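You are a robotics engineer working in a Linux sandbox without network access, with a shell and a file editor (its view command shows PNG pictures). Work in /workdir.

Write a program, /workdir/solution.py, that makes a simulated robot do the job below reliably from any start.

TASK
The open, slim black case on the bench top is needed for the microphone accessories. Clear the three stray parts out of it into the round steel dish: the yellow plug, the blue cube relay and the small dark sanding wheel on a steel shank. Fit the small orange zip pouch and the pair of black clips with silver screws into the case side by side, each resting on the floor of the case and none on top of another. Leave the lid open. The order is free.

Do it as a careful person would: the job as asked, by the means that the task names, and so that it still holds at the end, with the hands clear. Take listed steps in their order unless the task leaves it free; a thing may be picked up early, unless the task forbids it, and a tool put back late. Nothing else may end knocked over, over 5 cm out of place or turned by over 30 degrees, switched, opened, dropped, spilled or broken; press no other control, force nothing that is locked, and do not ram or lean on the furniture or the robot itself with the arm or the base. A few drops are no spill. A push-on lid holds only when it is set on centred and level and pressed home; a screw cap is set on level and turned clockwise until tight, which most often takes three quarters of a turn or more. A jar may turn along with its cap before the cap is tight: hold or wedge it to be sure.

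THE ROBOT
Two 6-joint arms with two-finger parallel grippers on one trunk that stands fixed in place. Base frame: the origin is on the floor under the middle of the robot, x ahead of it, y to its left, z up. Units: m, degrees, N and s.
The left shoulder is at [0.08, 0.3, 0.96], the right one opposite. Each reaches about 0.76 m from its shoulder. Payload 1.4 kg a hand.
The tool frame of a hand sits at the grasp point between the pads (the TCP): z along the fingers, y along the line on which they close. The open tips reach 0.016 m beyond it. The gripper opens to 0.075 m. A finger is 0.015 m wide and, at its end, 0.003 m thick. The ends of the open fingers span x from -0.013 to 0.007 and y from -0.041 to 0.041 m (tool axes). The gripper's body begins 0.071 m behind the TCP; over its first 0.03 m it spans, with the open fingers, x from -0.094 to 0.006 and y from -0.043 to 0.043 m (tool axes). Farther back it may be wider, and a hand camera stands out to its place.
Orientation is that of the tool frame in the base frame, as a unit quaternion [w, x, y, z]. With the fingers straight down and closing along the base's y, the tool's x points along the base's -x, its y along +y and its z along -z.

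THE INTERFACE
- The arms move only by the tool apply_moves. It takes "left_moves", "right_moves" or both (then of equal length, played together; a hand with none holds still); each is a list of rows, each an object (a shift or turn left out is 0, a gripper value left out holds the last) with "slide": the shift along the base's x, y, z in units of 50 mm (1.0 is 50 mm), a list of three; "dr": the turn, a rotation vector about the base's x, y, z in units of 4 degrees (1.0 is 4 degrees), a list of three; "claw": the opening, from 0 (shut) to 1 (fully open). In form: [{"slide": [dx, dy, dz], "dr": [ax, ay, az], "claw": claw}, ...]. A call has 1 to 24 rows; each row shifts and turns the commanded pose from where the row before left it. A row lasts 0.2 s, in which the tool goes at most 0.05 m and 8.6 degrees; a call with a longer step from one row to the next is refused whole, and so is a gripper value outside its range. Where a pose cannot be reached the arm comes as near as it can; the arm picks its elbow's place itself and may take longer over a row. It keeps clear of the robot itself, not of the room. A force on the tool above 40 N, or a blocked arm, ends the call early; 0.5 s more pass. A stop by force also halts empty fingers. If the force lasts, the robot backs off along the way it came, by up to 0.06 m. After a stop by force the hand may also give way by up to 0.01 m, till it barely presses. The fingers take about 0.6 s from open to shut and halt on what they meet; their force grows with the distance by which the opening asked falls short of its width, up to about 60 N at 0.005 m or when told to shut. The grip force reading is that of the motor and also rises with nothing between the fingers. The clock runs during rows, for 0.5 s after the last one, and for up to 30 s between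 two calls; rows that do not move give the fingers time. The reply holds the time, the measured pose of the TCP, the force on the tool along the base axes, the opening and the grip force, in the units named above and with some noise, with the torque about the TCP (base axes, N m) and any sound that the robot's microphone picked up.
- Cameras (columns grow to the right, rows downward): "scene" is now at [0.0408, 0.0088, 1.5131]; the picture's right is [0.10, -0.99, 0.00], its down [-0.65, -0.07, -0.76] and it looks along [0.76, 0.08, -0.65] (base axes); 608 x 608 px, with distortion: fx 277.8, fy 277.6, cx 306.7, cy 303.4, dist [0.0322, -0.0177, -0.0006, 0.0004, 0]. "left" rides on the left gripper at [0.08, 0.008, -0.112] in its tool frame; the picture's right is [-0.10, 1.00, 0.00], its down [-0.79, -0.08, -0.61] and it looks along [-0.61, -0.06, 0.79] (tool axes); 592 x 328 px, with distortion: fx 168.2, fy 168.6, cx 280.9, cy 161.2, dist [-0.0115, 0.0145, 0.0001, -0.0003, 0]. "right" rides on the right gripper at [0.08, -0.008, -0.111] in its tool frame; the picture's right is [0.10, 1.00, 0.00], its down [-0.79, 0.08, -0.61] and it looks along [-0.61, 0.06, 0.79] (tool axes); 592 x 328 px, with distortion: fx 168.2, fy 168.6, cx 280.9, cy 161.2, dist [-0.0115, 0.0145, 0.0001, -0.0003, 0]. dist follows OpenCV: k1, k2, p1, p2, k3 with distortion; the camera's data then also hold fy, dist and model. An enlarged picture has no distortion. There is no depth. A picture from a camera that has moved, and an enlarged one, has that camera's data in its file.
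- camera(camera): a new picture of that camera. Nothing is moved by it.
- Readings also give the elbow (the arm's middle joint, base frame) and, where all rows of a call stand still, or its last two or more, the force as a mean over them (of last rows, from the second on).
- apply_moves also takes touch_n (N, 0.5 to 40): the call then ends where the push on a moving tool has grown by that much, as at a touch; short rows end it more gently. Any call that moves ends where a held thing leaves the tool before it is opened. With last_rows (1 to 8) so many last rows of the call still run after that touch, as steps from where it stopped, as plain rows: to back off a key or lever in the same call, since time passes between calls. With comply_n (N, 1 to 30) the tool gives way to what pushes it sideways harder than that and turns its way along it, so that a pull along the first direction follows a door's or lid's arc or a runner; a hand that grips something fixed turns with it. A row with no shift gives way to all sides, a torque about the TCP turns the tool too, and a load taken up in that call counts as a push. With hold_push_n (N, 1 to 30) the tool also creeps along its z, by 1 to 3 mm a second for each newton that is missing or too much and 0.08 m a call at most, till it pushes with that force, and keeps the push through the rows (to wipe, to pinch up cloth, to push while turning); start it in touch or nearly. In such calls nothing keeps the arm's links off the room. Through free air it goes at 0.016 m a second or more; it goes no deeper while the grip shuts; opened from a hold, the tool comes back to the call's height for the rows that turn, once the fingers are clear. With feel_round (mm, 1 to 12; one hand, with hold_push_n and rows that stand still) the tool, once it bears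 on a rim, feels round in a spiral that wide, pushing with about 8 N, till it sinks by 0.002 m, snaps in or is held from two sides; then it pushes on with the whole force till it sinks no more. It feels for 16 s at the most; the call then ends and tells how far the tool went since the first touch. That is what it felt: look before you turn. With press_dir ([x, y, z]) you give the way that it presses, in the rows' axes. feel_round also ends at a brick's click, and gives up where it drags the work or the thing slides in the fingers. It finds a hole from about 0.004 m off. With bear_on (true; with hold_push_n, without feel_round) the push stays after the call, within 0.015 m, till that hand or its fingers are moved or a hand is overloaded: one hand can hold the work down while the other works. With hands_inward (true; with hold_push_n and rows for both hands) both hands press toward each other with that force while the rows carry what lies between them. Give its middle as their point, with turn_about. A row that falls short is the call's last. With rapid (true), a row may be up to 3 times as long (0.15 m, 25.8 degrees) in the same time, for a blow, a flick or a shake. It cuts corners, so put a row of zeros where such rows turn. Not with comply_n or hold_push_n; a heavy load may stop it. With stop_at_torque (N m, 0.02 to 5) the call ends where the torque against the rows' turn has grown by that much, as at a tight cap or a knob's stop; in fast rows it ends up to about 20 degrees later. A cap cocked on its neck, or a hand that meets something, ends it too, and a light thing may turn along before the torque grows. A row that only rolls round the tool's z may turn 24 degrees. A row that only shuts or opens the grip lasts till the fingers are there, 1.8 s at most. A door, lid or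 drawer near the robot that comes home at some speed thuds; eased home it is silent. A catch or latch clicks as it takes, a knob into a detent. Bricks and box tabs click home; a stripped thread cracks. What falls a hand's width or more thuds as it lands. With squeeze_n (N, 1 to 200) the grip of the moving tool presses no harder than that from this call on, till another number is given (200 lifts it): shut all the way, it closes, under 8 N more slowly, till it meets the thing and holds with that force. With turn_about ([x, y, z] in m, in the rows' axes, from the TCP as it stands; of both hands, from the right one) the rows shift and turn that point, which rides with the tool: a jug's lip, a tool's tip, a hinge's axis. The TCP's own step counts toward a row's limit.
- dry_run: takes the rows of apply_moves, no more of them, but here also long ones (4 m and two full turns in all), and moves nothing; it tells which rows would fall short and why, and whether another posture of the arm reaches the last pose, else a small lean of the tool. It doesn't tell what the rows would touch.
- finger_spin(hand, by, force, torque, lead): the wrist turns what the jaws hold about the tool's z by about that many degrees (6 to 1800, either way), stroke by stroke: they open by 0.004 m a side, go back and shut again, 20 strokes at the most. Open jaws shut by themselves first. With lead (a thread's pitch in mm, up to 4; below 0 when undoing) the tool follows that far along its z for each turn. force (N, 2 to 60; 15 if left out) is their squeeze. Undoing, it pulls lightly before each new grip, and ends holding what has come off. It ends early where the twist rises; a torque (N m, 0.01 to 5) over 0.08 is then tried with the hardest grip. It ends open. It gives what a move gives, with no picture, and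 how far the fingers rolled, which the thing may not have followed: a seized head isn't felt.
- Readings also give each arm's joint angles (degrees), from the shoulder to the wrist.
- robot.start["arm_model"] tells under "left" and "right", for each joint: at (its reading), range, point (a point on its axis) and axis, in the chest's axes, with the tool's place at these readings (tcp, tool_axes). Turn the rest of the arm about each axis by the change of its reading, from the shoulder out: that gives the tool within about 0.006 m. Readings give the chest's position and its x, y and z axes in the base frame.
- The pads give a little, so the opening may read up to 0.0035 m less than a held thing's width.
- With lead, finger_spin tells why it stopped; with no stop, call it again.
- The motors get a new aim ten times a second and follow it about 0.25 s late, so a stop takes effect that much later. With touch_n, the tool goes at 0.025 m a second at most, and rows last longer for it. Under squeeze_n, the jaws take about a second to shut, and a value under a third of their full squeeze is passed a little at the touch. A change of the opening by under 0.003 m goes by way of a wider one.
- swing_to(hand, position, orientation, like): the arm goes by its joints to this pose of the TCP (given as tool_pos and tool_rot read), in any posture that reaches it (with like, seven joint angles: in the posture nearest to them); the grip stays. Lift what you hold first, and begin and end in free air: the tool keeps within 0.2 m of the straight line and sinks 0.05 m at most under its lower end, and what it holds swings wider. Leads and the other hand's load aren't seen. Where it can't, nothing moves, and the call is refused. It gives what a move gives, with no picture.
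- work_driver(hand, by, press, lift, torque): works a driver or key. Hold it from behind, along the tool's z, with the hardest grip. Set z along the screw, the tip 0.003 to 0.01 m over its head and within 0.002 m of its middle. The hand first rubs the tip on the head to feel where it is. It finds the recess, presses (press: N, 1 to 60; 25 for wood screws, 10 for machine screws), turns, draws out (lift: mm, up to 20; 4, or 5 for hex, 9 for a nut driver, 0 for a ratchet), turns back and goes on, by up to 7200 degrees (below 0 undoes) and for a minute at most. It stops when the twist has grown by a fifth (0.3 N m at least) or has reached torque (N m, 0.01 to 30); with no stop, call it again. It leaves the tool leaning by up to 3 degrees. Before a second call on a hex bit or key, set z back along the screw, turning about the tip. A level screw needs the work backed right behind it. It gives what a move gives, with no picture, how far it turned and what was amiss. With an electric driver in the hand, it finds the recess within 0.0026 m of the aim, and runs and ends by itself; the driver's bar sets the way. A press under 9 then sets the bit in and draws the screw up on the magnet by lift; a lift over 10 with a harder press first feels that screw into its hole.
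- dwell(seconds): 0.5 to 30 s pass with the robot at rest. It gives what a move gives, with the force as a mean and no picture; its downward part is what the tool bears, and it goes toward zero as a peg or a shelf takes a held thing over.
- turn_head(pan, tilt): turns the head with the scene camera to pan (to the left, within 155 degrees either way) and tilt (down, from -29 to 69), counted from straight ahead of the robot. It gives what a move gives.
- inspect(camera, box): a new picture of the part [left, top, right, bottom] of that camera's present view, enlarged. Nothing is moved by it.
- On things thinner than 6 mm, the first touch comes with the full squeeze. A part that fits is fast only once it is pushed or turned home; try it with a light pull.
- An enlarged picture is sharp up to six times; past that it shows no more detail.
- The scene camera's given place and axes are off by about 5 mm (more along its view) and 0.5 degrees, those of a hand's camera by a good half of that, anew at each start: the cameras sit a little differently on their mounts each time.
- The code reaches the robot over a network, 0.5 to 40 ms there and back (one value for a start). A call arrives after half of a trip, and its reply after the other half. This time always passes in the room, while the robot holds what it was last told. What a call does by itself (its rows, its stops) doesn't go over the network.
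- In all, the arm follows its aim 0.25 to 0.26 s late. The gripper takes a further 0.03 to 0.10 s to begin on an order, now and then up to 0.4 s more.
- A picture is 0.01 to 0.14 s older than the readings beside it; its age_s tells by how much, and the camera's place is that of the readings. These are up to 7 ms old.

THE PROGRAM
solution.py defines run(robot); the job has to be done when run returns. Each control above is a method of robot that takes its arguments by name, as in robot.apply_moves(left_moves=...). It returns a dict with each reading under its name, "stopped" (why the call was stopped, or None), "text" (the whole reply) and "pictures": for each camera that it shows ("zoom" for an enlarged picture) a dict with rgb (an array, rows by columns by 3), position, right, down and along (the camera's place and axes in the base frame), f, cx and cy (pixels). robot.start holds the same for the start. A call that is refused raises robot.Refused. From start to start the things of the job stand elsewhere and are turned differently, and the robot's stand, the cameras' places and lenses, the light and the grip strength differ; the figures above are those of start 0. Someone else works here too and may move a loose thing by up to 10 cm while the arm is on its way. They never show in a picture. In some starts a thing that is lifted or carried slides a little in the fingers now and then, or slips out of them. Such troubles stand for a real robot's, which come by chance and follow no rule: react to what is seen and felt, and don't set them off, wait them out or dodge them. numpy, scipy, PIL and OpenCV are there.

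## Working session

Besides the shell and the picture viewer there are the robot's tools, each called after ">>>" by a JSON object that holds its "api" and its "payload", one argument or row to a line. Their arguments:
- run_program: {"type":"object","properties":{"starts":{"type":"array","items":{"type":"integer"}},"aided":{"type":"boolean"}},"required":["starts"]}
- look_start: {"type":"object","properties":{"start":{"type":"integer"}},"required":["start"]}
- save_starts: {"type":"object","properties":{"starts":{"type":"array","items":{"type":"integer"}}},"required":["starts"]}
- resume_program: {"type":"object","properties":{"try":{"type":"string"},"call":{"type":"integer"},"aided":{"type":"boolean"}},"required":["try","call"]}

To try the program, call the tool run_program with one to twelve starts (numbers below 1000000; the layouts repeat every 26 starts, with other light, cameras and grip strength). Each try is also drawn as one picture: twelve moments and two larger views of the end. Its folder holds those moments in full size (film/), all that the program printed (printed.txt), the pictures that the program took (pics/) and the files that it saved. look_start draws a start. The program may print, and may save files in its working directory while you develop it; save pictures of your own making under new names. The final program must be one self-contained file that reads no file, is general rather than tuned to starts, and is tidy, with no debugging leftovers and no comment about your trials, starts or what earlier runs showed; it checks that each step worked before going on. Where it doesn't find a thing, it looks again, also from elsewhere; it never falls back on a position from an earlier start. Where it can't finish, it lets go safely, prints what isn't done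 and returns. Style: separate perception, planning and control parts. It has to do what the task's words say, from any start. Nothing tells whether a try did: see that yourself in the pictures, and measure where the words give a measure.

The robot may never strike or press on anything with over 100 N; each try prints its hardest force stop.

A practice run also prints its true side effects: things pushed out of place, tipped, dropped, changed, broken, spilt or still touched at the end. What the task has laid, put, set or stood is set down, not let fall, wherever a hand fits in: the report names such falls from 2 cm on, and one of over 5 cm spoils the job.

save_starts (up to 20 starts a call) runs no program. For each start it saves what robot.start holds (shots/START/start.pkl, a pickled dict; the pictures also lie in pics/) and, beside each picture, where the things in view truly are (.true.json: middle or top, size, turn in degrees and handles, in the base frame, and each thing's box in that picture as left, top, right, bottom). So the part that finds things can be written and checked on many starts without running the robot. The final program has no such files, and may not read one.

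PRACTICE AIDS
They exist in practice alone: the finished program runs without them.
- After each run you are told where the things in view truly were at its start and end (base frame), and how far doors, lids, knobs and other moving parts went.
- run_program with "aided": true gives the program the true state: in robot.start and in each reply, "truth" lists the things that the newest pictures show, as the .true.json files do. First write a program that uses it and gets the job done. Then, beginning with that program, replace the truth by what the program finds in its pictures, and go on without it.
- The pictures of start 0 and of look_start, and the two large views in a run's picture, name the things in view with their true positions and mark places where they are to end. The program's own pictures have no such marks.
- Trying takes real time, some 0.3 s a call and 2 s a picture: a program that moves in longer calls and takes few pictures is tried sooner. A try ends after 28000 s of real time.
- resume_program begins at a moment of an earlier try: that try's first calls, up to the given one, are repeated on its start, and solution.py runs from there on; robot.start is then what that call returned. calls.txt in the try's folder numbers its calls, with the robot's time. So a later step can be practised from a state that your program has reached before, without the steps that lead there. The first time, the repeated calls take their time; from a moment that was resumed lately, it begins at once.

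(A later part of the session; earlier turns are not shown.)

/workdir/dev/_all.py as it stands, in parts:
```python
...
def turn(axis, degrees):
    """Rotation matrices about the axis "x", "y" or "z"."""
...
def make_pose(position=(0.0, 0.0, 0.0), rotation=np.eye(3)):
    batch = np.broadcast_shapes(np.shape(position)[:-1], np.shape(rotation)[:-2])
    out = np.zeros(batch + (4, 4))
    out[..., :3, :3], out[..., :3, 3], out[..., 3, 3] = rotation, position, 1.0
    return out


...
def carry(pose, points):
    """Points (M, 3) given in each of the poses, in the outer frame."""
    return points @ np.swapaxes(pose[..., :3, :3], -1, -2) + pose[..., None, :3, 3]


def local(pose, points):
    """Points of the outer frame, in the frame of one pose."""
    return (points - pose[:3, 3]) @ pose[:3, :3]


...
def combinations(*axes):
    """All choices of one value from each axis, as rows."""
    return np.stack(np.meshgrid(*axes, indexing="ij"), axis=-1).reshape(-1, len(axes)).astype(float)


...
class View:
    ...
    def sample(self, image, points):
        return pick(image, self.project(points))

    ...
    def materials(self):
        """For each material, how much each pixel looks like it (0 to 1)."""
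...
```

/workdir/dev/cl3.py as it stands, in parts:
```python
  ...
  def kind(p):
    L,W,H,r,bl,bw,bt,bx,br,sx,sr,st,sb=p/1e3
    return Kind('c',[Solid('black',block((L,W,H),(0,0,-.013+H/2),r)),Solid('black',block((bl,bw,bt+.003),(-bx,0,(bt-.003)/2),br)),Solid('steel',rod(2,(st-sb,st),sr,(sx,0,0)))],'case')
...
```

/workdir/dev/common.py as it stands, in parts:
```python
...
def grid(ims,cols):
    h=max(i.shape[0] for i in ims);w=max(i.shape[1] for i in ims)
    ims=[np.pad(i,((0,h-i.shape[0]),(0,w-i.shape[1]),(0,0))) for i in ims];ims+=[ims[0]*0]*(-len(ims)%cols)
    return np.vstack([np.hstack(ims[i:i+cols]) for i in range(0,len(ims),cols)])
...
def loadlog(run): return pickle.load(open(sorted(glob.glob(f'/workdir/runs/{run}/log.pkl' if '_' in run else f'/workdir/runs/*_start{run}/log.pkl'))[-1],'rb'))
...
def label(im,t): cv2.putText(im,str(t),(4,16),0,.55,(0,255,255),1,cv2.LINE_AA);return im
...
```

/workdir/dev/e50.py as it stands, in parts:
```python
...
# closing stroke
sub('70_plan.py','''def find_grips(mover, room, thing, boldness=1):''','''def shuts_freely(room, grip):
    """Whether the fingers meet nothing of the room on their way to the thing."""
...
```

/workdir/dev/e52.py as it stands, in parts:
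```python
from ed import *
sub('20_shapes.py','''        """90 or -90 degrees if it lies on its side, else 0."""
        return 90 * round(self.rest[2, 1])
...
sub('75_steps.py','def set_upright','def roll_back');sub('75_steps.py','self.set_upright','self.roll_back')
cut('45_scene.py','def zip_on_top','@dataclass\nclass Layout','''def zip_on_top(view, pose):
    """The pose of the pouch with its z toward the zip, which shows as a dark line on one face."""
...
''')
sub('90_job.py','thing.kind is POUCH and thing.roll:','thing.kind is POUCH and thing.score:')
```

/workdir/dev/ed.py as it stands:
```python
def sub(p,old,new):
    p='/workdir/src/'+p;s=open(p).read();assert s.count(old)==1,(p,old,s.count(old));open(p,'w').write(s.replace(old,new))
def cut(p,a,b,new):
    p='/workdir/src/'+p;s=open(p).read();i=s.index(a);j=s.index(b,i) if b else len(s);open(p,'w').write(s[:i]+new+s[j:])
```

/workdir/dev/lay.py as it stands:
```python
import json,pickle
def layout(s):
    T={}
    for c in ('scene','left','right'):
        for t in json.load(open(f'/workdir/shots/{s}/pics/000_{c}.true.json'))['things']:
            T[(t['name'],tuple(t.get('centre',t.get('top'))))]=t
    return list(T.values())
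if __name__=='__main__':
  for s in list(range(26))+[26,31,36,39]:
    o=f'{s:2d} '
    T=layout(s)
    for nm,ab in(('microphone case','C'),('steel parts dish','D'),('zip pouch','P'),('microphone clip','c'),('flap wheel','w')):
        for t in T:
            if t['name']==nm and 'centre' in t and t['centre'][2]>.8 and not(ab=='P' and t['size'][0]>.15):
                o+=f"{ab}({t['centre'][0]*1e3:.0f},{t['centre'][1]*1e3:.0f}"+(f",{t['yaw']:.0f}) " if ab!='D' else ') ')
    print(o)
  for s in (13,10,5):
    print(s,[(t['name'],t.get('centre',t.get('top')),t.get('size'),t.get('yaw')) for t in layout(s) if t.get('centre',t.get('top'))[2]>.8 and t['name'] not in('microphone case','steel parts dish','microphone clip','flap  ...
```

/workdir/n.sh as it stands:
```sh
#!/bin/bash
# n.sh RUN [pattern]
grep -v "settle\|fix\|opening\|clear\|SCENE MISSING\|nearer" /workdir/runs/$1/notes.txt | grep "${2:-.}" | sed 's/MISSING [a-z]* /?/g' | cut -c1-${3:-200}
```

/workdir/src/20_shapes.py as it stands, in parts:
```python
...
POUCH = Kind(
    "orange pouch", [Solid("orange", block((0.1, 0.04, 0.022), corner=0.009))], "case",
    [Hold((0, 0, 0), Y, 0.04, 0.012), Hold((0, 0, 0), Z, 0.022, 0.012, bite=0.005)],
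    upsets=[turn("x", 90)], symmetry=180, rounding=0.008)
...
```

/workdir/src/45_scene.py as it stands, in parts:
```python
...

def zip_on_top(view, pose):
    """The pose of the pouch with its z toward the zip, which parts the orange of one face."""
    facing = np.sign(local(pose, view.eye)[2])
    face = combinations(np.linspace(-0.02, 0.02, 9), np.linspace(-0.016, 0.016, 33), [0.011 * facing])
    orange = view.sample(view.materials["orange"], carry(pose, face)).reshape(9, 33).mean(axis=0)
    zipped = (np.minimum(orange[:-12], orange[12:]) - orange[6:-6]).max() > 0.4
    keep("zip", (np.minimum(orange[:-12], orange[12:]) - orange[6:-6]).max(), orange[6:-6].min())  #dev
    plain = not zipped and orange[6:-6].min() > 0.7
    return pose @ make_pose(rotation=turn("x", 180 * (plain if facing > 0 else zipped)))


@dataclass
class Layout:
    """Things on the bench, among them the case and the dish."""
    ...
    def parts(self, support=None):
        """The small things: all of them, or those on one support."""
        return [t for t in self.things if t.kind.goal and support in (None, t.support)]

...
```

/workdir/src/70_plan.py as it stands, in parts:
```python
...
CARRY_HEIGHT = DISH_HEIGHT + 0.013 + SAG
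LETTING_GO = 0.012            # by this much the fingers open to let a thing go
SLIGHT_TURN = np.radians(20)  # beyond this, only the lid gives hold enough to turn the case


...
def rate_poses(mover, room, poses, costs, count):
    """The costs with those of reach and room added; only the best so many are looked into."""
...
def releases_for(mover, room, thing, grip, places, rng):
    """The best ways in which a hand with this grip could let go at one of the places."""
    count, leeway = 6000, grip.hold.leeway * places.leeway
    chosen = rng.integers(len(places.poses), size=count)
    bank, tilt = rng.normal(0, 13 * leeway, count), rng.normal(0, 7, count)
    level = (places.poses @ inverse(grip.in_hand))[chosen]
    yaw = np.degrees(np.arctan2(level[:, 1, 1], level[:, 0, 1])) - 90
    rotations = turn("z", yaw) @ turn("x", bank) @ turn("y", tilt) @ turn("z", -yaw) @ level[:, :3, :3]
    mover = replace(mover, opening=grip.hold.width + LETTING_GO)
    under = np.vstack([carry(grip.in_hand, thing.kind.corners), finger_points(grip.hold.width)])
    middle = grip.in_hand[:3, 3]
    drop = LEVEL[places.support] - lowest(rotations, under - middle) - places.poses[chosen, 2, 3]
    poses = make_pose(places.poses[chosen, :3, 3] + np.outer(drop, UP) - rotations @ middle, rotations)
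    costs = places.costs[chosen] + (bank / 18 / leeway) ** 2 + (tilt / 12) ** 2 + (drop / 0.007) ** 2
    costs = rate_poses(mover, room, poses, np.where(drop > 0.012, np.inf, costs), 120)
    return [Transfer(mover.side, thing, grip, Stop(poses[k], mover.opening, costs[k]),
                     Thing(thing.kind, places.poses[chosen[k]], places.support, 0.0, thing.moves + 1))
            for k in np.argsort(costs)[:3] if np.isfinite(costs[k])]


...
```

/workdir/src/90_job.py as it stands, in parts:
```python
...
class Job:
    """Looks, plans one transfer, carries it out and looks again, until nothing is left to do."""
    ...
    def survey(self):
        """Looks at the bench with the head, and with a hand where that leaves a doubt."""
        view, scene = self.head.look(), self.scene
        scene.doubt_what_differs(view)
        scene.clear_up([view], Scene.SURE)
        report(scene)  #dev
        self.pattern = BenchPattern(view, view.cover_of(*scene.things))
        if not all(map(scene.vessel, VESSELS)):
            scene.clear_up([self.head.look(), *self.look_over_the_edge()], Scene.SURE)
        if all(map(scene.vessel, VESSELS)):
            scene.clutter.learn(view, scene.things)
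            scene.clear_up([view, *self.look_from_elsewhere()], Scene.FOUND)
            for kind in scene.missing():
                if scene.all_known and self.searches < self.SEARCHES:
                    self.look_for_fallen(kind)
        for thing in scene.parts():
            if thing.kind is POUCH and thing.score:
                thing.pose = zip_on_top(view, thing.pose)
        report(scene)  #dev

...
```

>>> {"api": "run_program", "payload": {
  "starts": [3,4,6,8,12,16,22],
  "aided": true
}}

```text
start 3: the program ran to its end; ended at 462 s after 252 calls; force stops 0; side effects: none; picture: runs/020_start3/film.png
truly, at the start (base frame, m): flap wheel middle [0.62, 0.171, 0.864], turned -93.0 degrees; steel parts dish middle [0.513, -0.004, 0.861], turned 177.0 degrees; relay middle [0.629, 0.239, 0.867], turned -93.0 degrees; power connector middle [0.632, 0.293, 0.861], turned -93.0 degrees; zip pouch middle [0.51, 0.34, 0.851], turned 159.0 degrees; microphone case top [0.654, 0.247, 0.854], turned -94.0 degrees; microphone clip middle [0.506, 0.164, 0.853], turned -59.0 degrees; microphone clip middle [0.511, 0.246, 0.853], turned -45.0 degrees; microphone case middle [0.654, 0.247, 0.855], turned -94.0 degrees; borescope case right catch middle [0.553, 0.538, 0.873], turned to -0.0 degrees (shut 0.0, open 85.0); tool case middle [0.589, -0.455, 0.655], turned -88.0 degrees; microphone case lid middle [0.744, 0.24, 0.929], turned to 99.8 degrees (shut 0.0, open 100.0); tool case middle [0.589, -0.455, 0.615], turned -89.0 degrees; tool case middle [0.589, -0.455, 0.575], turned -90.0 degrees; zip pouch middle [0.6, -0.255, 0.54], turned -90.0 degrees; parts box middle [0.59, -0.07, 0.615], turned -92.0 degrees
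truly, at the end (base frame, m): flap wheel middle [0.499, -0.02, 0.864], turned -120.0 degrees; steel parts dish middle [0.513, -0.004, 0.861], turned 177.0 degrees; relay middle [0.543, -0.001, 0.867], turned -93.0 degrees; power connector middle [0.51, 0.03, 0.861], turned -159.0 degrees; zip pouch middle [0.656, 0.181, 0.865], turned 113.0 degrees; microphone case top [0.654, 0.247, 0.854], turned -94.0 degrees; microphone clip middle [0.659, 0.342, 0.867], turned -2.0 degrees; microphone clip middle [0.66, 0.296, 0.867], turned 4.0 degrees; borescope case right catch middle [0.553, 0.538, 0.873], turned to -0.0 degrees (shut 0.0, open 85.0); borescope case left catch middle [0.553, 0.682, 0.873], turned to -0.0 degrees (shut 0.0, open 85.0)
truly, parts that move: borescope case right catch turns from 0 (shut) to 85 (open) degrees: -0 at the start, -0 to -0 on the way, -0 at the end; microphone case lid turns from 0 (shut) to 100 (open) degrees: 99.8 at the start, 99.8 to 100 on the way, 100 at the end; borescope case left catch turns from 0 (shut) to 85 (open) degrees: -0 at the start, -0 to -0 on the way, -0 at the end; borescope case lid turns from 0 (shut) to 108 (open) degrees: 108 at the start, 108 to 108 on the way, 108 at the end
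The job is done.

start 4: the program ran to its end; ended at 531 s after 296 calls; force stops 0; side effects: none; picture: runs/020_start4/film.png
truly, at the start (base frame, m): flap wheel middle [0.64, 0.123, 0.865], turned -90.0 degrees; steel parts dish middle [0.606, -0.058, 0.861], turned 7.0 degrees; relay middle [0.64, 0.19, 0.867], turned -90.0 degrees; power connector middle [0.64, 0.245, 0.861], turned -90.0 degrees; zip pouch middle [0.542, 0.323, 0.851], turned 97.0 degrees; microphone case top [0.665, 0.2, 0.854], turned -91.0 degrees; microphone clip middle [0.503, 0.082, 0.853], turned -176.0 degrees; microphone clip middle [0.493, 0.22, 0.853], turned -153.0 degrees; borescope case right catch middle [0.553, 0.488, 0.873], turned to -0.0 degrees (shut 0.0, open 85.0); microphone case middle [0.665, 0.2, 0.855], turned -91.0 degrees; tool case middle [0.589, -0.505, 0.655], turned -88.0 degrees; borescope case left catch middle [0.553, 0.632, 0.873], turned to -0.0 degrees (shut 0.0, open 85.0); microphone case lid middle [0.755, 0.198, 0.929], turned to 100.0 degrees (shut 0.0, open 100.0); parts box middle [0.59, -0.12, 0.615], turned -92.0 degrees; tool case middle [0.589, -0.505, 0.615], turned -89.0 degrees; zip pouch middle [0.6, -0.305, 0.54], turned -90.0 degrees
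truly, at the end (base frame, m): flap wheel middle [0.585, -0.082, 0.864], turned 150.0 degrees; steel parts dish middle [0.606, -0.058, 0.861], turned 7.0 degrees; relay middle [0.598, -0.034, 0.867], turned -125.0 degrees; power connector middle [0.634, -0.057, 0.861], turned -128.0 degrees; zip pouch middle [0.663, 0.137, 0.865], turned -72.0 degrees; microphone case top [0.665, 0.2, 0.854], turned -91.0 degrees; microphone clip middle [0.657, 0.238, 0.867], turned -3.0 degrees; microphone clip middle [0.66, 0.285, 0.867], turned -176.0 degrees; borescope case right catch middle [0.553, 0.488, 0.873], turned to -0.0 degrees (shut 0.0, open 85.0); borescope case left catch middle [0.553, 0.632, 0.873], turned to -0.0 degrees (shut 0.0, open 85.0)
truly, parts that move: borescope case right catch turns from 0 (shut) to 85 (open) degrees: -0 at the start, -0 to -0 on the way, -0 at the end; borescope case left catch turns from 0 (shut) to 85 (open) degrees: -0 at the start, -0 to -0 on the way, -0 at the end; microphone case lid turns from 0 (shut) to 100 (open) degrees: 100 at the start, 100 to 100 on the way, 100 at the end; borescope case lid turns from 0 (shut) to 108 (open) degrees: 108 at the start, 108 to 108 on the way, 108 at the end
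The job is done.

start 6: the program ran to its end; ended at 489 s after 269 calls; force stops 0; side effects: none; picture: runs/020_start6/film.png
truly, at the start (base frame, m): flap wheel middle [0.64, 0.173, 0.865], turned -90.0 degrees; steel parts dish middle [0.593, -0.043, 0.861], turned 134.0 degrees; relay middle [0.64, 0.24, 0.867], turned -90.0 degrees; power connector middle [0.64, 0.295, 0.861], turned -90.0 degrees; zip pouch middle [0.516, 0.374, 0.851], turned 43.0 degrees; microphone case top [0.665, 0.25, 0.854], turned -91.0 degrees; microphone clip middle [0.553, 0.126, 0.853], turned 15.0 degrees; microphone clip middle [0.54, 0.21, 0.853], turned -1.0 degrees; microphone case middle [0.665, 0.25, 0.855], turned -91.0 degrees; borescope case right catch middle [0.553, 0.538, 0.873], turned to -0.0 degrees (shut 0.0, open 85.0); tool case middle [0.589, -0.455, 0.655], turned -88.0 degrees; tool case middle [0.589, -0.455, 0.615], turned -89.0 degrees; microphone case lid middle [0.755, 0.248, 0.929], turned to 100.0 degrees (shut 0.0, open 100.0); tool case middle [0.589, -0.455, 0.575], turned -90.0 degrees; zip pouch middle [0.6, -0.255, 0.54], turned -90.0 degrees; parts box middle [0.59, -0.07, 0.615], turned -92.0 degrees
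truly, at the end (base frame, m): flap wheel middle [0.603, -0.025, 0.864], turned 29.0 degrees; steel parts dish middle [0.593, -0.043, 0.861], turned 134.0 degrees; relay middle [0.554, -0.046, 0.867], turned -101.0 degrees; power connector middle [0.596, -0.07, 0.861], turned -101.0 degrees; zip pouch middle [0.672, 0.234, 0.865], turned -61.0 degrees; microphone case top [0.665, 0.25, 0.854], turned -91.0 degrees; microphone clip middle [0.654, 0.154, 0.867], turned -2.0 degrees; microphone clip middle [0.664, 0.321, 0.867], turned 5.0 degrees; borescope case right catch middle [0.553, 0.538, 0.873], turned to -0.0 degrees (shut 0.0, open 85.0); borescope case left catch middle [0.553, 0.682, 0.873], turned to -0.0 degrees (shut 0.0, open 85.0)
truly, parts that move: borescope case right catch turns from 0 (shut) to 85 (open) degrees: -0 at the start, -0 to -0 on the way, -0 at the end; microphone case lid turns from 0 (shut) to 100 (open) degrees: 100 at the start, 100 to 100 on the way, 100 at the end; borescope case left catch turns from 0 (shut) to 85 (open) degrees: -0 at the start, -0 to -0 on the way, -0 at the end; borescope case lid turns from 0 (shut) to 108 (open) degrees: 108 at the start, 108 to 108 on the way, 108 at the end
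The job is done.

start 8: the program ran to its end; ended at 524 s after 303 calls; force stops 0; side effects: none; picture: runs/020_start8/film.png
truly, at the start (base frame, m): flap wheel middle [0.64, 0.123, 0.865], turned -90.0 degrees; steel parts dish middle [0.546, -0.169, 0.861], turned 175.0 degrees; relay middle [0.64, 0.19, 0.867], turned -90.0 degrees; power connector middle [0.64, 0.245, 0.861], turned -90.0 degrees; zip pouch middle [0.539, 0.295, 0.851], turned 129.0 degrees; microphone case top [0.665, 0.2, 0.854], turned -91.0 degrees; microphone clip middle [0.548, 0.083, 0.853], turned -107.0 degrees; microphone clip middle [0.49, 0.183, 0.853], turned -9.0 degrees; borescope case right catch middle [0.553, 0.488, 0.873], turned to -0.0 degrees (shut 0.0, open 85.0); microphone case middle [0.665, 0.2, 0.855], turned -91.0 degrees; tool case middle [0.589, -0.505, 0.655], turned -88.0 degrees; borescope case left catch middle [0.553, 0.632, 0.873], turned to -0.0 degrees (shut 0.0, open 85.0); microphone case lid middle [0.755, 0.198, 0.929], turned to 100.0 degrees (shut 0.0, open 100.0); parts box middle [0.59, -0.12, 0.615], turned -92.0 degrees; tool case middle [0.589, -0.505, 0.615], turned -89.0 degrees; zip pouch middle [0.6, -0.305, 0.54], turned -90.0 degrees
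truly, at the end (base frame, m): flap wheel middle [0.573, -0.195, 0.864], turned -140.0 degrees; steel parts dish middle [0.545, -0.169, 0.861], turned 174.0 degrees; relay middle [0.57, -0.154, 0.868], turned 177.0 degrees; power connector middle [0.514, -0.169, 0.861], turned -123.0 degrees; zip pouch middle [0.666, 0.178, 0.865], turned 113.0 degrees; microphone case top [0.662, 0.198, 0.854], turned -90.0 degrees; microphone clip middle [0.666, 0.289, 0.867], turned -4.0 degrees; microphone clip middle [0.653, 0.1, 0.867], turned -1.0 degrees; borescope case right catch middle [0.553, 0.488, 0.873], turned to -0.0 degrees (shut 0.0, open 85.0); borescope case left catch middle [0.553, 0.632, 0.873], turned to -0.0 degrees (shut 0.0, open 85.0)
truly, parts that move: borescope case right catch turns from 0 (shut) to 85 (open) degrees: -0 at the start, -0 to -0 on the way, -0 at the end; borescope case left catch turns from 0 (shut) to 85 (open) degrees: -0 at the start, -0 to -0 on the way, -0 at the end; microphone case lid turns from 0 (shut) to 100 (open) degrees: 100 at the start, 100 to 100 on the way, 100 at the end; borescope case lid turns from 0 (shut) to 108 (open) degrees: 108 at the start, 108 to 108 on the way, 108 at the end
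The job is done.

start 12: the program ran to its end; ended at 907 s after 431 calls; force stops 0; side effects: pouch tipped; pouch on the floor; pouch was dropped, not set down; picture: runs/020_start12/film.png
truly, at the start (base frame, m): flap wheel middle [0.64, 0.173, 0.865], turned -90.0 degrees; steel parts dish middle [0.608, -0.101, 0.861], turned 11.0 degrees; relay middle [0.64, 0.24, 0.867], turned -90.0 degrees; power connector middle [0.64, 0.295, 0.861], turned -90.0 degrees; zip pouch middle [0.5, 0.362, 0.851], turned 93.0 degrees; microphone case top [0.665, 0.25, 0.854], turned -91.0 degrees; microphone clip middle [0.492, 0.157, 0.853], turned -12.0 degrees; microphone clip middle [0.468, 0.233, 0.853], turned -88.0 degrees; microphone case middle [0.665, 0.25, 0.855], turned -91.0 degrees; borescope case right catch middle [0.553, 0.538, 0.873], turned to -0.0 degrees (shut 0.0, open 85.0); tool case middle [0.589, -0.455, 0.655], turned -88.0 degrees; microphone case lid middle [0.755, 0.248, 0.929], turned to 100.0 degrees (shut 0.0, open 100.0); tool case middle [0.589, -0.455, 0.615], turned -89.0 degrees; tool case middle [0.589, -0.455, 0.575], turned -90.0 degrees; zip pouch middle [0.6, -0.255, 0.54], turned -90.0 degrees; parts box middle [0.59, -0.07, 0.615], turned -92.0 degrees
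truly, at the end (base frame, m): flap wheel middle [0.602, -0.071, 0.864], turned 8.0 degrees; steel parts dish middle [0.608, -0.101, 0.861], turned 11.0 degrees; relay middle [0.579, -0.102, 0.867], turned -114.0 degrees; power connector middle [0.608, -0.122, 0.861], turned -133.0 degrees; zip pouch middle [0.417, 0.486, 0.02], turned 169.0 degrees; microphone case top [0.665, 0.25, 0.854], turned -91.0 degrees; microphone clip middle [0.674, 0.201, 0.867], turned -4.0 degrees; microphone clip middle [0.66, 0.157, 0.867], turned -4.0 degrees; borescope case right catch middle [0.553, 0.538, 0.873], turned to -0.0 degrees (shut 0.0, open 85.0); borescope case left catch middle [0.553, 0.682, 0.873], turned to -0.0 degrees (shut 0.0, open 85.0)
truly, parts that move: borescope case right catch turns from 0 (shut) to 85 (open) degrees: -0 at the start, -0 to -0 on the way, -0 at the end; microphone case lid turns from 0 (shut) to 100 (open) degrees: 100 at the start, 100 to 100 on the way, 100 at the end; borescope case left catch turns from 0 (shut) to 85 (open) degrees: -0 at the start, -0 to -0 on the way, -0 at the end; borescope case lid turns from 0 (shut) to 108 (open) degrees: 108 at the start, 108 to 108 on the way, 108 at the end
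Not done: the orange pouch was not found.

start 16: the program ran to its end; ended at 875 s after 405 calls; force stops 0; side effects: pouch tipped; pouch on the floor; pouch was dropped, not set down; picture: runs/020_start16/film.png
truly, at the start (base frame, m): flap wheel middle [0.64, 0.123, 0.865], turned -90.0 degrees; steel parts dish middle [0.591, -0.076, 0.861], turned -61.0 degrees; relay middle [0.64, 0.19, 0.867], turned -90.0 degrees; power connector middle [0.64, 0.245, 0.861], turned -90.0 degrees; zip pouch middle [0.502, 0.328, 0.851], turned 87.0 degrees; microphone case top [0.665, 0.2, 0.854], turned -91.0 degrees; microphone clip middle [0.492, 0.097, 0.853], turned 60.0 degrees; microphone clip middle [0.521, 0.183, 0.853], turned -21.0 degrees; borescope case right catch middle [0.553, 0.488, 0.873], turned to -0.0 degrees (shut 0.0, open 85.0); microphone case middle [0.665, 0.2, 0.855], turned -91.0 degrees; tool case middle [0.589, -0.505, 0.655], turned -88.0 degrees; borescope case left catch middle [0.553, 0.632, 0.873], turned to -0.0 degrees (shut 0.0, open 85.0); microphone case lid middle [0.755, 0.198, 0.929], turned to 100.0 degrees (shut 0.0, open 100.0); parts box middle [0.59, -0.12, 0.615], turned -92.0 degrees; tool case middle [0.589, -0.505, 0.615], turned -89.0 degrees; zip pouch middle [0.6, -0.305, 0.54], turned -90.0 degrees
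truly, at the end (base frame, m): flap wheel middle [0.571, -0.089, 0.864], turned -109.0 degrees; steel parts dish middle [0.591, -0.076, 0.861], turned -61.0 degrees; relay middle [0.554, -0.062, 0.867], turned -119.0 degrees; power connector middle [0.604, -0.061, 0.861], turned -97.0 degrees; zip pouch middle [0.417, 0.499, 0.011], turned 180.0 degrees; microphone case top [0.665, 0.2, 0.854], turned -91.0 degrees; microphone clip middle [0.66, 0.289, 0.867], turned 177.0 degrees; microphone clip middle [0.674, 0.24, 0.867], turned 8.0 degrees; borescope case right catch middle [0.553, 0.488, 0.873], turned to -0.0 degrees (shut 0.0, open 85.0); borescope case left catch middle [0.553, 0.632, 0.873], turned to -0.0 degrees (shut 0.0, open 85.0)
truly, parts that move: borescope case right catch turns from 0 (shut) to 85 (open) degrees: -0 at the start, -0 to -0 on the way, -0 at the end; borescope case left catch turns from 0 (shut) to 85 (open) degrees: -0 at the start, -0 to -0 on the way, -0 at the end; microphone case lid turns from 0 (shut) to 100 (open) degrees: 100 at the start, 100 to 100 on the way, 100 at the end; borescope case lid turns from 0 (shut) to 108 (open) degrees: 108 at the start, 108 to 108 on the way, 108 at the end
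Not done: the orange pouch was not found.

start 22: the program ran to its end; ended at 433 s after 241 calls; force stops 0; side effects: none; picture: runs/020_start22/film.png
truly, at the start (base frame, m): flap wheel middle [0.64, 0.173, 0.865], turned -90.0 degrees; steel parts dish middle [0.539, -0.019, 0.861], turned 50.0 degrees; relay middle [0.64, 0.24, 0.867], turned -90.0 degrees; power connector middle [0.64, 0.295, 0.861], turned -90.0 degrees; zip pouch middle [0.526, 0.378, 0.851], turned 112.0 degrees; microphone case top [0.665, 0.25, 0.854], turned -91.0 degrees; microphone clip middle [0.545, 0.175, 0.853], turned -169.0 degrees; microphone clip middle [0.54, 0.266, 0.853], turned -34.0 degrees; microphone case middle [0.665, 0.25, 0.855], turned -91.0 degrees; borescope case right catch middle [0.553, 0.538, 0.873], turned to -0.0 degrees (shut 0.0, open 85.0); tool case middle [0.589, -0.455, 0.655], turned -88.0 degrees; microphone case lid middle [0.755, 0.248, 0.929], turned to 100.0 degrees (shut 0.0, open 100.0); tool case middle [0.589, -0.455, 0.615], turned -89.0 degrees; tool case middle [0.589, -0.455, 0.575], turned -90.0 degrees; zip pouch middle [0.6, -0.255, 0.54], turned -90.0 degrees; parts box middle [0.59, -0.07, 0.615], turned -92.0 degrees
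truly, at the end (base frame, m): flap wheel middle [0.53, -0.021, 0.864], turned -89.0 degrees; steel parts dish middle [0.539, -0.019, 0.861], turned 51.0 degrees; relay middle [0.576, -0.031, 0.867], turned -99.0 degrees; power connector middle [0.555, 0.005, 0.861], turned -174.0 degrees; zip pouch middle [0.668, 0.308, 0.865], turned -118.0 degrees; microphone case top [0.666, 0.251, 0.854], turned -91.0 degrees; microphone clip middle [0.658, 0.181, 0.867], turned 178.0 degrees; microphone clip middle [0.664, 0.228, 0.867], turned -10.0 degrees; borescope case right catch middle [0.553, 0.538, 0.873], turned to -0.0 degrees (shut 0.0, open 85.0); borescope case left catch middle [0.553, 0.682, 0.873], turned to -0.0 degrees (shut 0.0, open 85.0)
truly, parts that move: borescope case right catch turns from 0 (shut) to 85 (open) degrees: -0 at the start, -0 to -0 on the way, -0 at the end; microphone case lid turns from 0 (shut) to 100 (open) degrees: 100 at the start, 100 to 100 on the way, 100 at the end; borescope case left catch turns from 0 (shut) to 85 (open) degrees: -0 at the start, -0 to -0 on the way, -0 at the end; borescope case lid turns from 0 (shut) to 108 (open) degrees: 108 at the start, 108 to 108 on the way, 108 at the end
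The job is done.
```

```bash
cd /workdir; for s in 12 16 3 4 6 8 22; do echo == $s; ./n.sh 020_start$s "PLAN\|DROP\|FALLEN\|SETB\|U)\|SOUND\|STOP" 150 | head -28; done
```

```text
== 12
[21] PLAN pouch>bench(495,480) l 0.0+2.9 [b0 t10 w40|b-70 t71]
[40] DROP tipped [ 0.  1. -0.  0.]
[41]    SOUND heard thud, thud
[53] FALLEN? orange pouch 0.08 [637.8 242.   37.8] [-0.5 -0.   0.9]
[53] FALLEN orange pouch rim 0.08 [637.8 242.   37.8] [-0.5 -0.   0.9]
[53] PLAN  clip>bench(538,176) l 3.1+0.1 [b0 t10 w60|b0 t60]
[59] SETBACK the black clip has moved
[68] FALLEN? orange pouch 0.11 [634.9 239.3  41.1] [-0.5  0.2  0.9]
[74] FALLEN orange pouch rim 0.03 [637.1 240.6  39.9] [-0.4 -0.   0.9]
[74] PLAN  clip>bench(511,60) l 3.2+0.1 [b0 t15 w60|b-0 t85]
[82] SETBACK the fingers have missed the black clip
[98] FALLEN? orange pouch 0.11 [637.  240.   39.7] [-0.5  0.1  0.9]
[105] FALLEN orange pouch rim 0.04 [637.  240.   39.7] [-0.5  0.1  0.9]
[105] PLAN  clip>bench(510,123) l 3.4+0.1 [b5 t5 w60|b0 t72]
[125] DROP tipped [ 0. -1. -0.  0.]
[137] FALLEN? orange pouch 0.11 [634.9 239.3  41.1] [-0.5  0.1  0.9]
[144] FALLEN orange pouch rim 0.03 [639.4 242.3  36.9] [-0.4 -0.   0.9]
[144] SCENE clip:b(508,120,107U)0.30 ?pouch
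[144] PLAN relay>dish(584,-95) l 0.7+1.8 [b0 t40 w28|b-5 t46]
[177] FALLEN? orange pouch 0.16 [564.3 -92.5  45.7] [-0.6  0.   0.8]
[184] FALLEN orange pouch rim 0.06 [566.7 -92.8  43.5] [-0.6 -0.1  0.8]
[184] PLAN  plug>dish(608,-119) l 2.5+4.0 [b0 t45 w44|b4 t53]
[219] FALLEN? orange pouch 0.21 [571.9 -96.8  51.5] [0.3 0.  1. ]
[225] FALLEN orange pouch rim 0.07 [574.  -97.8  51.3] [0.3 0.  1. ]
[225] PLAN wheel>bench(513,-0) l 2.4+7.1 [b-20 t21 w22|b21 t22]
[265] FALLEN? orange pouch 0.2 [572.1 -96.8  51.3] [0.3 0.  1. ]
[272] FALLEN orange pouch rim 0.07 [571.2 -96.8  52.2] [0.3 0.  1. ]
[288] PLAN wheel>dish(608,-65) r 0.5+3.7 [b0 t30 w22|b-0 t37]
== 16
[21] PLAN pouch>bench(493,429) l 0.0+3.1 [b0 t10 w40|b-71 t71]
[44] DROP tipped [-0.  1.  0.  0.]
[45]    SOUND heard thud
[58] FALLEN? orange pouch 0.04 [614.5 206.   49.9] [-0.2  0.2  1. ]
[58] FALLEN orange pouch rim 0.04 [614.5 206.   49.9] [-0.2  0.2  1. ]
[58] PLAN  clip>bench(524,192) l 3.1+0.1 [b0 t10 w60|b-0 t61]
[76] DROP tipped [-0. -1. -0.  0.]
[90] FALLEN? orange pouch 0.04 [614.5 206.   49.9] [-0.2  0.2  1. ]
[90] FALLEN orange pouch rim 0.04 [614.5 206.   49.9] [-0.2  0.2  1. ]
[90] FALLEN? black clip 0.33 [518.5 192.   13. ] [ 0. -1. -0.]
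[97] FALLEN black clip bench 0.28 [518.  191.5  13. ] [ 0. -1. -0.]
[97] SCENE clip:b(518,192,84U)0.28 ?pouch
[97] PLAN relay>dish(564,-64) l 1.1+1.3 [b0 t35 w28|b0 t37]
[123] SCENE wheel:c(646,123,-90)0.59 clip:b(523,191,71U)0.17 relay:d(558,-65,66)0.56 ?pouch
[133] FALLEN? orange pouch 0.26 [542.  -62.   49.6] [-0.6  0.   0.8]
[141] FALLEN orange pouch rim 0.09 [541.1 -62.5  49. ] [ 0.6 -0.1  0.8]
[141] PLAN  plug>dish(606,-58) l 2.5+1.9 [b0 t45 w44|b-3 t47]
[177] FALLEN? orange pouch 0.16 [555.6 -64.   52. ] [-0.3 -0.   1. ]
[184] FALLEN orange pouch rim 0.06 [557.6 -64.5  50. ] [-0.3  0.   1. ]
[184] PLAN wheel>bench(542,40) l 3.3+5.8 [b-20 t22 w22|b-19 t21]
[223] FALLEN? orange pouch 0.16 [558.8 -64.3  48.8] [0.3 0.  1. ]
[230] FALLEN orange pouch rim 0.05 [556.4 -63.8  51.2] [ 0.3 -0.   1. ]
[246] PLAN wheel>dish(573,-88) r 0.5+1.8 [b0 t30 w22|b-2 t28]
[282] FALLEN? orange pouch 0.14 [562.6 -59.   71.2] [0.7 0.  0.7]
[288] FALLEN orange pouch rim 0.05 [567.1 -60.1  70.6] [ 0.7 -0.   0.7]
[288] PLAN  clip>bench(529,278) l 0.0+4.9 [b0 t5 w26|b-54 t54]
[325] FALLEN? orange pouch 0.17 [549.7 -81.7  51. ] [-0.3  0.5  0.8]
[331] FALLEN orange pouch rim 0.06 [549.7 -81.7  51. ] [-0.3  0.5  0.8]
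== 3
[21] PLAN pouch>bench(517,360) l 0.3+0.8 [b5 t5 w40|b-72 t72]
[43] DROP tipped [-0.  1. -0.  0.]
[46] PLAN  clip>bench(521,248) l 3.0+0.6 [b0 t5 w60|b1 t74]
[65] DROP tipped [ 0.  1. -0.  0.]
[77] FALLEN? black clip 0.35 [516. 248.  13.] [-0.  1. -0.]
[83] FALLEN black clip bench 0.24 [513.7 246.7  13. ] [-0.  1. -0.]
[83] SCENE clip:b(514,247,-94U)0.24
[83] PLAN relay>dish(552,1) l 1.0+0.3 [b0 t30 w28|b-1 t31]
[106] PLAN  plug>dish(519,31) l 1.5+1.3 [b0 t30 w44|b1 t27]
[132] SCENE clip:b(518,248,-82U)0.18 plug:d(513,31,-159)0.69
[132] PLAN wheel>dish(507,-20) l 4.7+3.3 [b-20 t20 w22|b-16 t16]
[157] PLAN  clip>bench(518,453) l 0.0+5.6 [b0 t5 w26|b-53 t53]
[181] PLAN pouch>case(657,186) l 0.6+2.5 [b0 t35 w40|b15 t38]
[207] PLAN  clip>case(660,342) l 0.4+0.8 [b0 t30 w26|b-3 t34]
[230] PLAN  clip>case(662,296) l 0.6+0.8 [b-0 t35 w26|b0 t35]
== 4
[21] PLAN pouch>bench(505,359) l 0.7+3.2 [b-5 t7 w40|b-70 t70]
[39] DROP tipped [ 0. -1. -0.  0.]
[42] PLAN  clip>bench(509,108) l 3.2+0.1 [b0 t10 w60|b0 t80]
[63] DROP tipped [ 0.  1. -0.  0.]
[76] FALLEN? black clip 0.39 [504.1 106.2  13. ] [0. 1. 0.]
[82] FALLEN black clip bench 0.33 [502.8 105.8  13. ] [-0.  1. -0.]
[82] SCENE clip:b(503,106,-73U)0.33
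[82] PLAN relay>dish(588,-34) l 1.2+1.3 [b0 t40 w28|b3 t44]
[110] SCENE wheel:c(632,122,-90)0.57 clip:b(504,106,-70U)0.19 relay:d(583,-35,-35)0.61
[110] PLAN  plug>dish(624,-55) l 2.1+2.6 [b0 t40 w44|b-3 t50]
[138] PLAN wheel>bench(548,128) l 3.5+6.4 [b-25 t25 w22|b13 t13]
[165] PLAN wheel>dish(573,-79) l 0.7+4.3 [b0 t35 w22|b-7 t41]
[192] PLAN  clip>bench(509,27) l 0.0+5.1 [b0 t10 w26|b-54 t54]
[216] PLAN pouch>case(651,137) l 0.6+2.9 [b0 t35 w40|b17 t42]
[244] PLAN  clip>case(649,287) l 0.6+0.8 [b0 t35 w26|b0 t36]
[269] PLAN  clip>case(647,239) l 0.4+1.1 [b0 t30 w26|b0 t34]
== 6
[21] PLAN pouch>bench(523,326) l 0.2+3.2 [b0 t20 w40|b70 t70]
[41] DROP tipped [0. 1. 0. 0.]
[44] PLAN  clip>bench(531,205) l 3.4+0.1 [b5 t5 w60|b-0 t73]
[64] DROP tipped [ 0. -1. -0.  0.]
[77] FALLEN? black clip 0.38 [524.7 205.   16.4] [-0.1 -1.  -0. ]
[84] FALLEN black clip bench 0.31 [527.  206.5  13. ] [ 0. -1. -0.]
[84] SCENE clip:b(527,207,96U)0.31
[84] PLAN relay>dish(561,-53) l 1.1+1.3 [b0 t35 w28|b-6 t38]
[110] SCENE wheel:c(646,168,-90)0.58 clip:b(533,206,81U)0.16 relay:d(559,-52,-14)0.57
[110] PLAN  plug>dish(594,-65) l 2.1+3.0 [b0 t40 w44|b-9 t44]
[135] PLAN wheel>dish(606,-26) l 3.9+6.0 [b-25 t25 w22|b29 t29]
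[162] PLAN  clip>bench(535,401) l 0.3+5.4 [b5 t7 w26|b-54 t54]
[191] PLAN pouch>case(667,234) l 0.8+3.0 [b0 t40 w40|b13 t41]
[215] PLAN  clip>case(654,153) l 0.6+0.8 [b0 t35 w26|b0 t38]
[243] PLAN  clip>case(664,318) l 0.6+1.1 [b0 t35 w26|b1 t37]
== 8
[21] PLAN relay>dish(540,-128) l 1.2+2.2 [b0 t40 w28|b9 t44]
[37] DROP blue relay [611.7 138.4  29. ]
[42] PLAN relay>dish(573,-146) l 1.0+2.1 [b0 t45 w28|b11 t51]
[66] PLAN  plug>dish(522,-161) l 1.8+4.7 [b0 t35 w44|b-10 t45]
[92] PLAN wheel>bench(538,-29) l 8.4+5.9 [b-5 t35 w44|b1 t37]
[135] PLAN wheel>dish(573,-185) r 0.2+2.2 [b0 t20 w22|b-3 t20]
[162] PLAN pouch>case(669,186) l 0.8+2.5 [b0 t40 w40|b14 t42]
[189] PLAN  clip>case(662,278) l 1.9+1.9 [b5 t30 w26|b-3 t32]
[202] DROP black clip [640.7 267.7  29. ]
[217] SCENE clip:c(646,266,57U)0.29
[217] PLAN  clip>bench(505,105) l 7.1+6.3 [b-5 t30 w60|b0 t83]
[222] SETBACK the black clip is not to be seen
[225] SCENE clip:c(646,266,57U)0.25
[225] PLAN  clip>bench(505,325) l 7.2+6.0 [b-5 t30 w60|b-1 t81]
[249] PLAN  clip>case(653,109) l 0.6+1.1 [b0 t35 w26|b-5 t40]
[276] PLAN  clip>case(671,295) l 0.6+0.9 [b0 t35 w26|b0 t36]
== 22
[21] PLAN relay>dish(576,-25) l 1.2+0.6 [b0 t40 w28|b-0 t38]
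[50] PLAN  plug>dish(555,5) l 1.5+1.6 [b0 t30 w44|b8 t31]
[80] PLAN wheel>dish(507,11) l 8.4+2.5 [b-5 t30 w44|b-6 t26]
[94] DROP sanding wheel [623.2 178.   29. ]
[99] PLAN wheel>dish(525,-19) l 7.6+1.6 [b0 t45 w44|b-4 t45]
[128] PLAN pouch>case(658,311) l 0.4+3.0 [b0 t30 w40|b-15 t33]
[159] PLAN  clip>case(661,159) l 0.6+0.8 [b0 t35 w26|b-1 t39]
[172] DROP black clip [600.9 168.   29. ]
[187] FALLEN? black clip 0.58 [600.5 176.   44.8] [0. 0. 1.]
[194] FALLEN black clip rim 0.54 [601.  176.   44.6] [0. 0. 1.]
[194] PLAN  clip>case(656,231) l 0.6+1.3 [b0 t35 w26|b-2 t37]
[219] PLAN  clip>case(652,186) l 1.1+1.1 [b0 t30 w26|b1 t34]
```

```bash
cd /workdir && sed -n '/^\[21\] PLAN/,/^\[53\]/p' runs/020_start12/notes.txt | cut -c1-150; sed -n 36,43p runs/020_start12/calls.txt; ls runs/020_start12/film runs/020_start16/film; cat > dev/q1.py <<'E'
from common import *
ims=[]
for run,lo,hi in (('020_start12',30,41),('020_start16',34,45),('020_start3',33,44)):
    L=[e for e in loadlog(run) if e[0]!='keep']
    for i in range(lo,hi):
        n,k,r=L[i]
        if n=='camera': ims.append(label((255*(r['pictures'][k['camera']]['rgb'][...,::-1]/255.)**.7).astype(np.uint8).copy(),f'{run} {i}'))
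for run in ('020_start12','020_start16'):
    for f in sorted(glob.glob(f'/workdir/runs/{run}/film/*.png'))[1:2]: ims.append(label(cv2.imread(f),f[-20:]))
cv2.imwrite('/workdir/v/a.png',grid(ims,3))
E
cd dev; python3 q1.py
```

```text
[21] PLAN pouch>bench(495,480) l 0.0+2.9 [b0 t10 w40|b-70 t71]
[24]    settle 0 miss [-0.8  1.1 -3.9] lead [0. 0. 0.] bent 0.7 elbow 54.0
[25]    fix (([3.9, 2. , 2.6]), ([1.1, 0.6, 0.9]))
[29]    settle 1 miss [ 0.6  0.1 -0.5] lead [-2.4 -1.4 -4.2] bent 0.4 elbow 64.0
[30]    opening 36.8 of 40.0 26.8
[31]    opening 37.0 of 40.0 25.9
[33]    settle 0 miss [-0.2 -0.7 -0.2] lead [-0.  0.  0.] bent 0.9 elbow 123.0
[34]    fix None
[38]    settle 1 miss [ 0.2 -0.4 -0.9] lead [2.6 1.1 1. ] bent 0.7 elbow 117.0
[38]    opening 37.0 of 40.0 26.3
[40] DROP tipped [ 0.  1. -0.  0.]
[41]    SOUND heard thud, thud
[43] SCENE MISSING orange pouch
[45] LOOK 0.59 [466.6 248.9 135.8]
[46]    fix (([2.4, 2.9, 3.1]), ([0.3, 0.3, 0.3]))
[48] LOOK 0.18 [625.2 -52.9 209.2]
[49]    fix (([-0.7,  1.4, -0.9]), ([0.7, 0.4, 0.5]))
[51] LOOK 0.11 [652.5 354.2 271.3]
[52]    fix (([1. , 1.6, 5.7]), ([3. , 0.7, 1.6]))
[53] FALLEN? orange pouch 0.08 [637.8 242.   37.8] [-0.5 -0.   0.9]
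36 111.0 s inspect
37 115.9 s apply_moves
38 116.6 s apply_moves
39 117.5 s apply_moves
40 122.2 s apply_moves
41 125.2 s apply_moves
42 125.2 s inspect
43 125.2 s inspect
runs/020_start12/film:
00_0s.png
01_72s.png
02_95s.png
03_116s.png
04_164s.png
05_223s.png
06_298s.png
07_396s.png
08_509s.png
09_604s.png
10_747s.png
11_907s.png

runs/020_start16/film:
00_0s.png
01_77s.png
02_94s.png
03_123s.png
04_173s.png
05_215s.png
06_298s.png
07_385s.png
08_484s.png
09_612s.png
10_718s.png
11_875s.png
```

View /workdir/v/a.png

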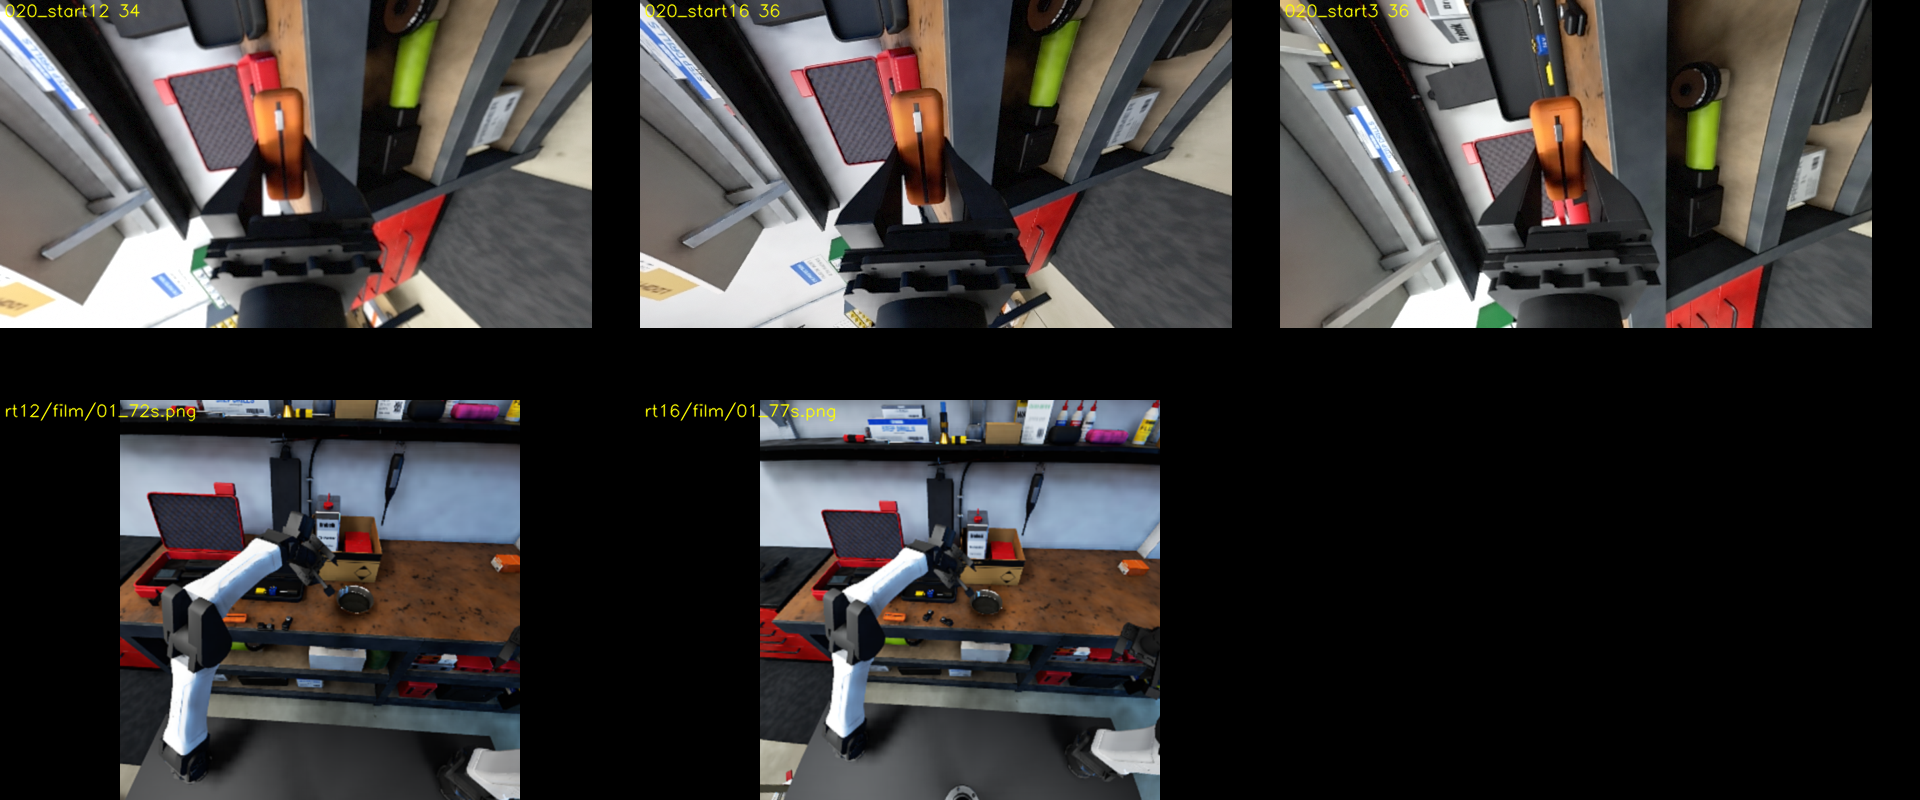

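```bash
cd /workdir/dev && python3 - <<'E'
from ed import *
sub('20_shapes.py','Z, 0.022, 0.012, bite=0.005)','Z, 0.022, 0.012, bite=-0.002)')
sub('70_plan.py','''    costs = rate_poses(mover, room, poses, np.where(drop > 0.012, np.inf, costs), 120)
''','''    unsafe = (drop > 0.012) | (np.abs(rotations[:, 2, 1]) > np.sin(STEEPEST_BANK))
    costs = rate_poses(mover, room, poses, np.where(unsafe, np.inf, costs), 120)
''')
sub('70_plan.py','''LETTING_GO = 0.012            # by this much the fingers open to let a thing go
SLIGHT_TURN = np.radians(20)  # beyond''','''LETTING_GO = 0.012              # by this much the fingers open to let a thing go
STEEPEST_BANK = np.radians(57)  # beyond this, a thing may stay lying on the lower finger
SLIGHT_TURN = np.radians(20)    # beyond''')
cut('45_scene.py','def zip_on_top','@dataclass\nclass Layout','''def zip_on_top(view, pose):
    """The pose of the pouch with its z toward the zip, which parts the orange of one face."""
    facing = np.sign(local(pose, view.eye)[2])
    face = combinations(np.linspace(-0.02, 0.02, 9), np.linspace(-0.016, 0.016, 33), [0.011 * facing])
    orange = view.sample(view.materials["orange"], carry(pose, face)).reshape(9, 33).mean(axis=0)
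    zipped = (np.minimum(orange[:-12], orange[12:]) - orange[6:-6]).max() > 0.4
    return pose if zipped == (facing > 0) else pose @ make_pose(rotation=turn("x", 180))


''')
sub('90_job.py','thing.kind is POUCH and thing.score:','thing.kind is POUCH and thing.roll:')
E
cat > res.py <<'E'

_next = Job.next_transfer
def _nt(self):
    for t in self.scene.parts():
        if t.support == t.kind.goal: t.moves = max(t.moves, 1)
    if any(t.kind is POUCH and t.support == "case" and not t.roll for t in self.scene.things): return None
    return _next(self)
Job.next_transfer = _nt
E
./par.sh q4.py 019_start12:214 019_start16:184 019_start4:122 019_start4:276 019_start16:300 | grep pouch; cd ..; python3 build.py dev/res.py; sed -n 210,216p runs/019_start12/calls.txt; tail -4 runs/019_start4/calls.txt
```

```text
019_start12 pouch>bench(520,420) l 0.3+7.1 [b5 t7 w22|b-54 t55] [-0.    0.    1.    0.01] [-0.01 -0.58  0.81  0.02] 2
019_start12 pouch>case(671,220) l 0.8+3.4 [b-0 t40 w40|b16 t41] [-0.    0.    1.    0.03] [ 0.02 -0.27  0.96  0.03] 1
019_start16 pouch>bench(532,283) l 4.4+7.1 [b-10 t46 w22|b-54 t65] [ 0.   -0.    1.    0.01] [-0.01  0.59  0.81  0.02] 2
019_start16 pouch>case(663,157) l 0.8+2.9 [b-0 t40 w40|b18 t43] [ 0.   -0.    1.    0.03] [-0.01  0.32  0.95  0.03] 1
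019_start4 pouch>bench(527,235) l 4.3+6.1 [b-20 t22 w22|b-54 t55] [-0.    0.    1.    0.01] [-0.01  0.58  0.81  0.02] 2
019_start4 pouch>case(656,251) l 0.4+2.7 [b-5 t16 w40|b-18 t22] [-0.    0.    1.    0.03] [ 0.02 -0.3   0.95  0.03] 1
019_start4 pouch>bench(512,330) l 4.8+6.6 [b-20 t20 w22|b-53 t53] [-0.   -0.    1.    0.01] [-0.    0.59  0.8   0.02] 2
019_start4 pouch>case(645,155) l 0.4+3.0 [b0 t30 w40|b16 t35] [-0.    0.    1.    0.03] [-0.02 -0.27  0.96  0.03] 1
019_start16 pouch>bench(528,238) l 4.1+7.0 [b-10 t46 w22|b-54 t64] [ 0.   -0.    1.    0.01] [-0.02  0.59  0.81  0.02] 2
019_start16 pouch>case(665,253) l 0.8+2.8 [b-0 t40 w40|b-15 t42] [ 0.   -0.    1.    0.03] [-0.   -0.27  0.96  0.03] 1
2647 lines
210 332.8 s apply_moves
211 333.5 s apply_moves
212 337.7 s apply_moves
213 337.7 s inspect
214 337.7 s inspect
215 341.3 s apply_moves
216 345.3 s apply_moves
285 471.0 s camera
286 471.3 s inspect
287 477.0 s apply_moves
288 479.8 s apply_moves
```

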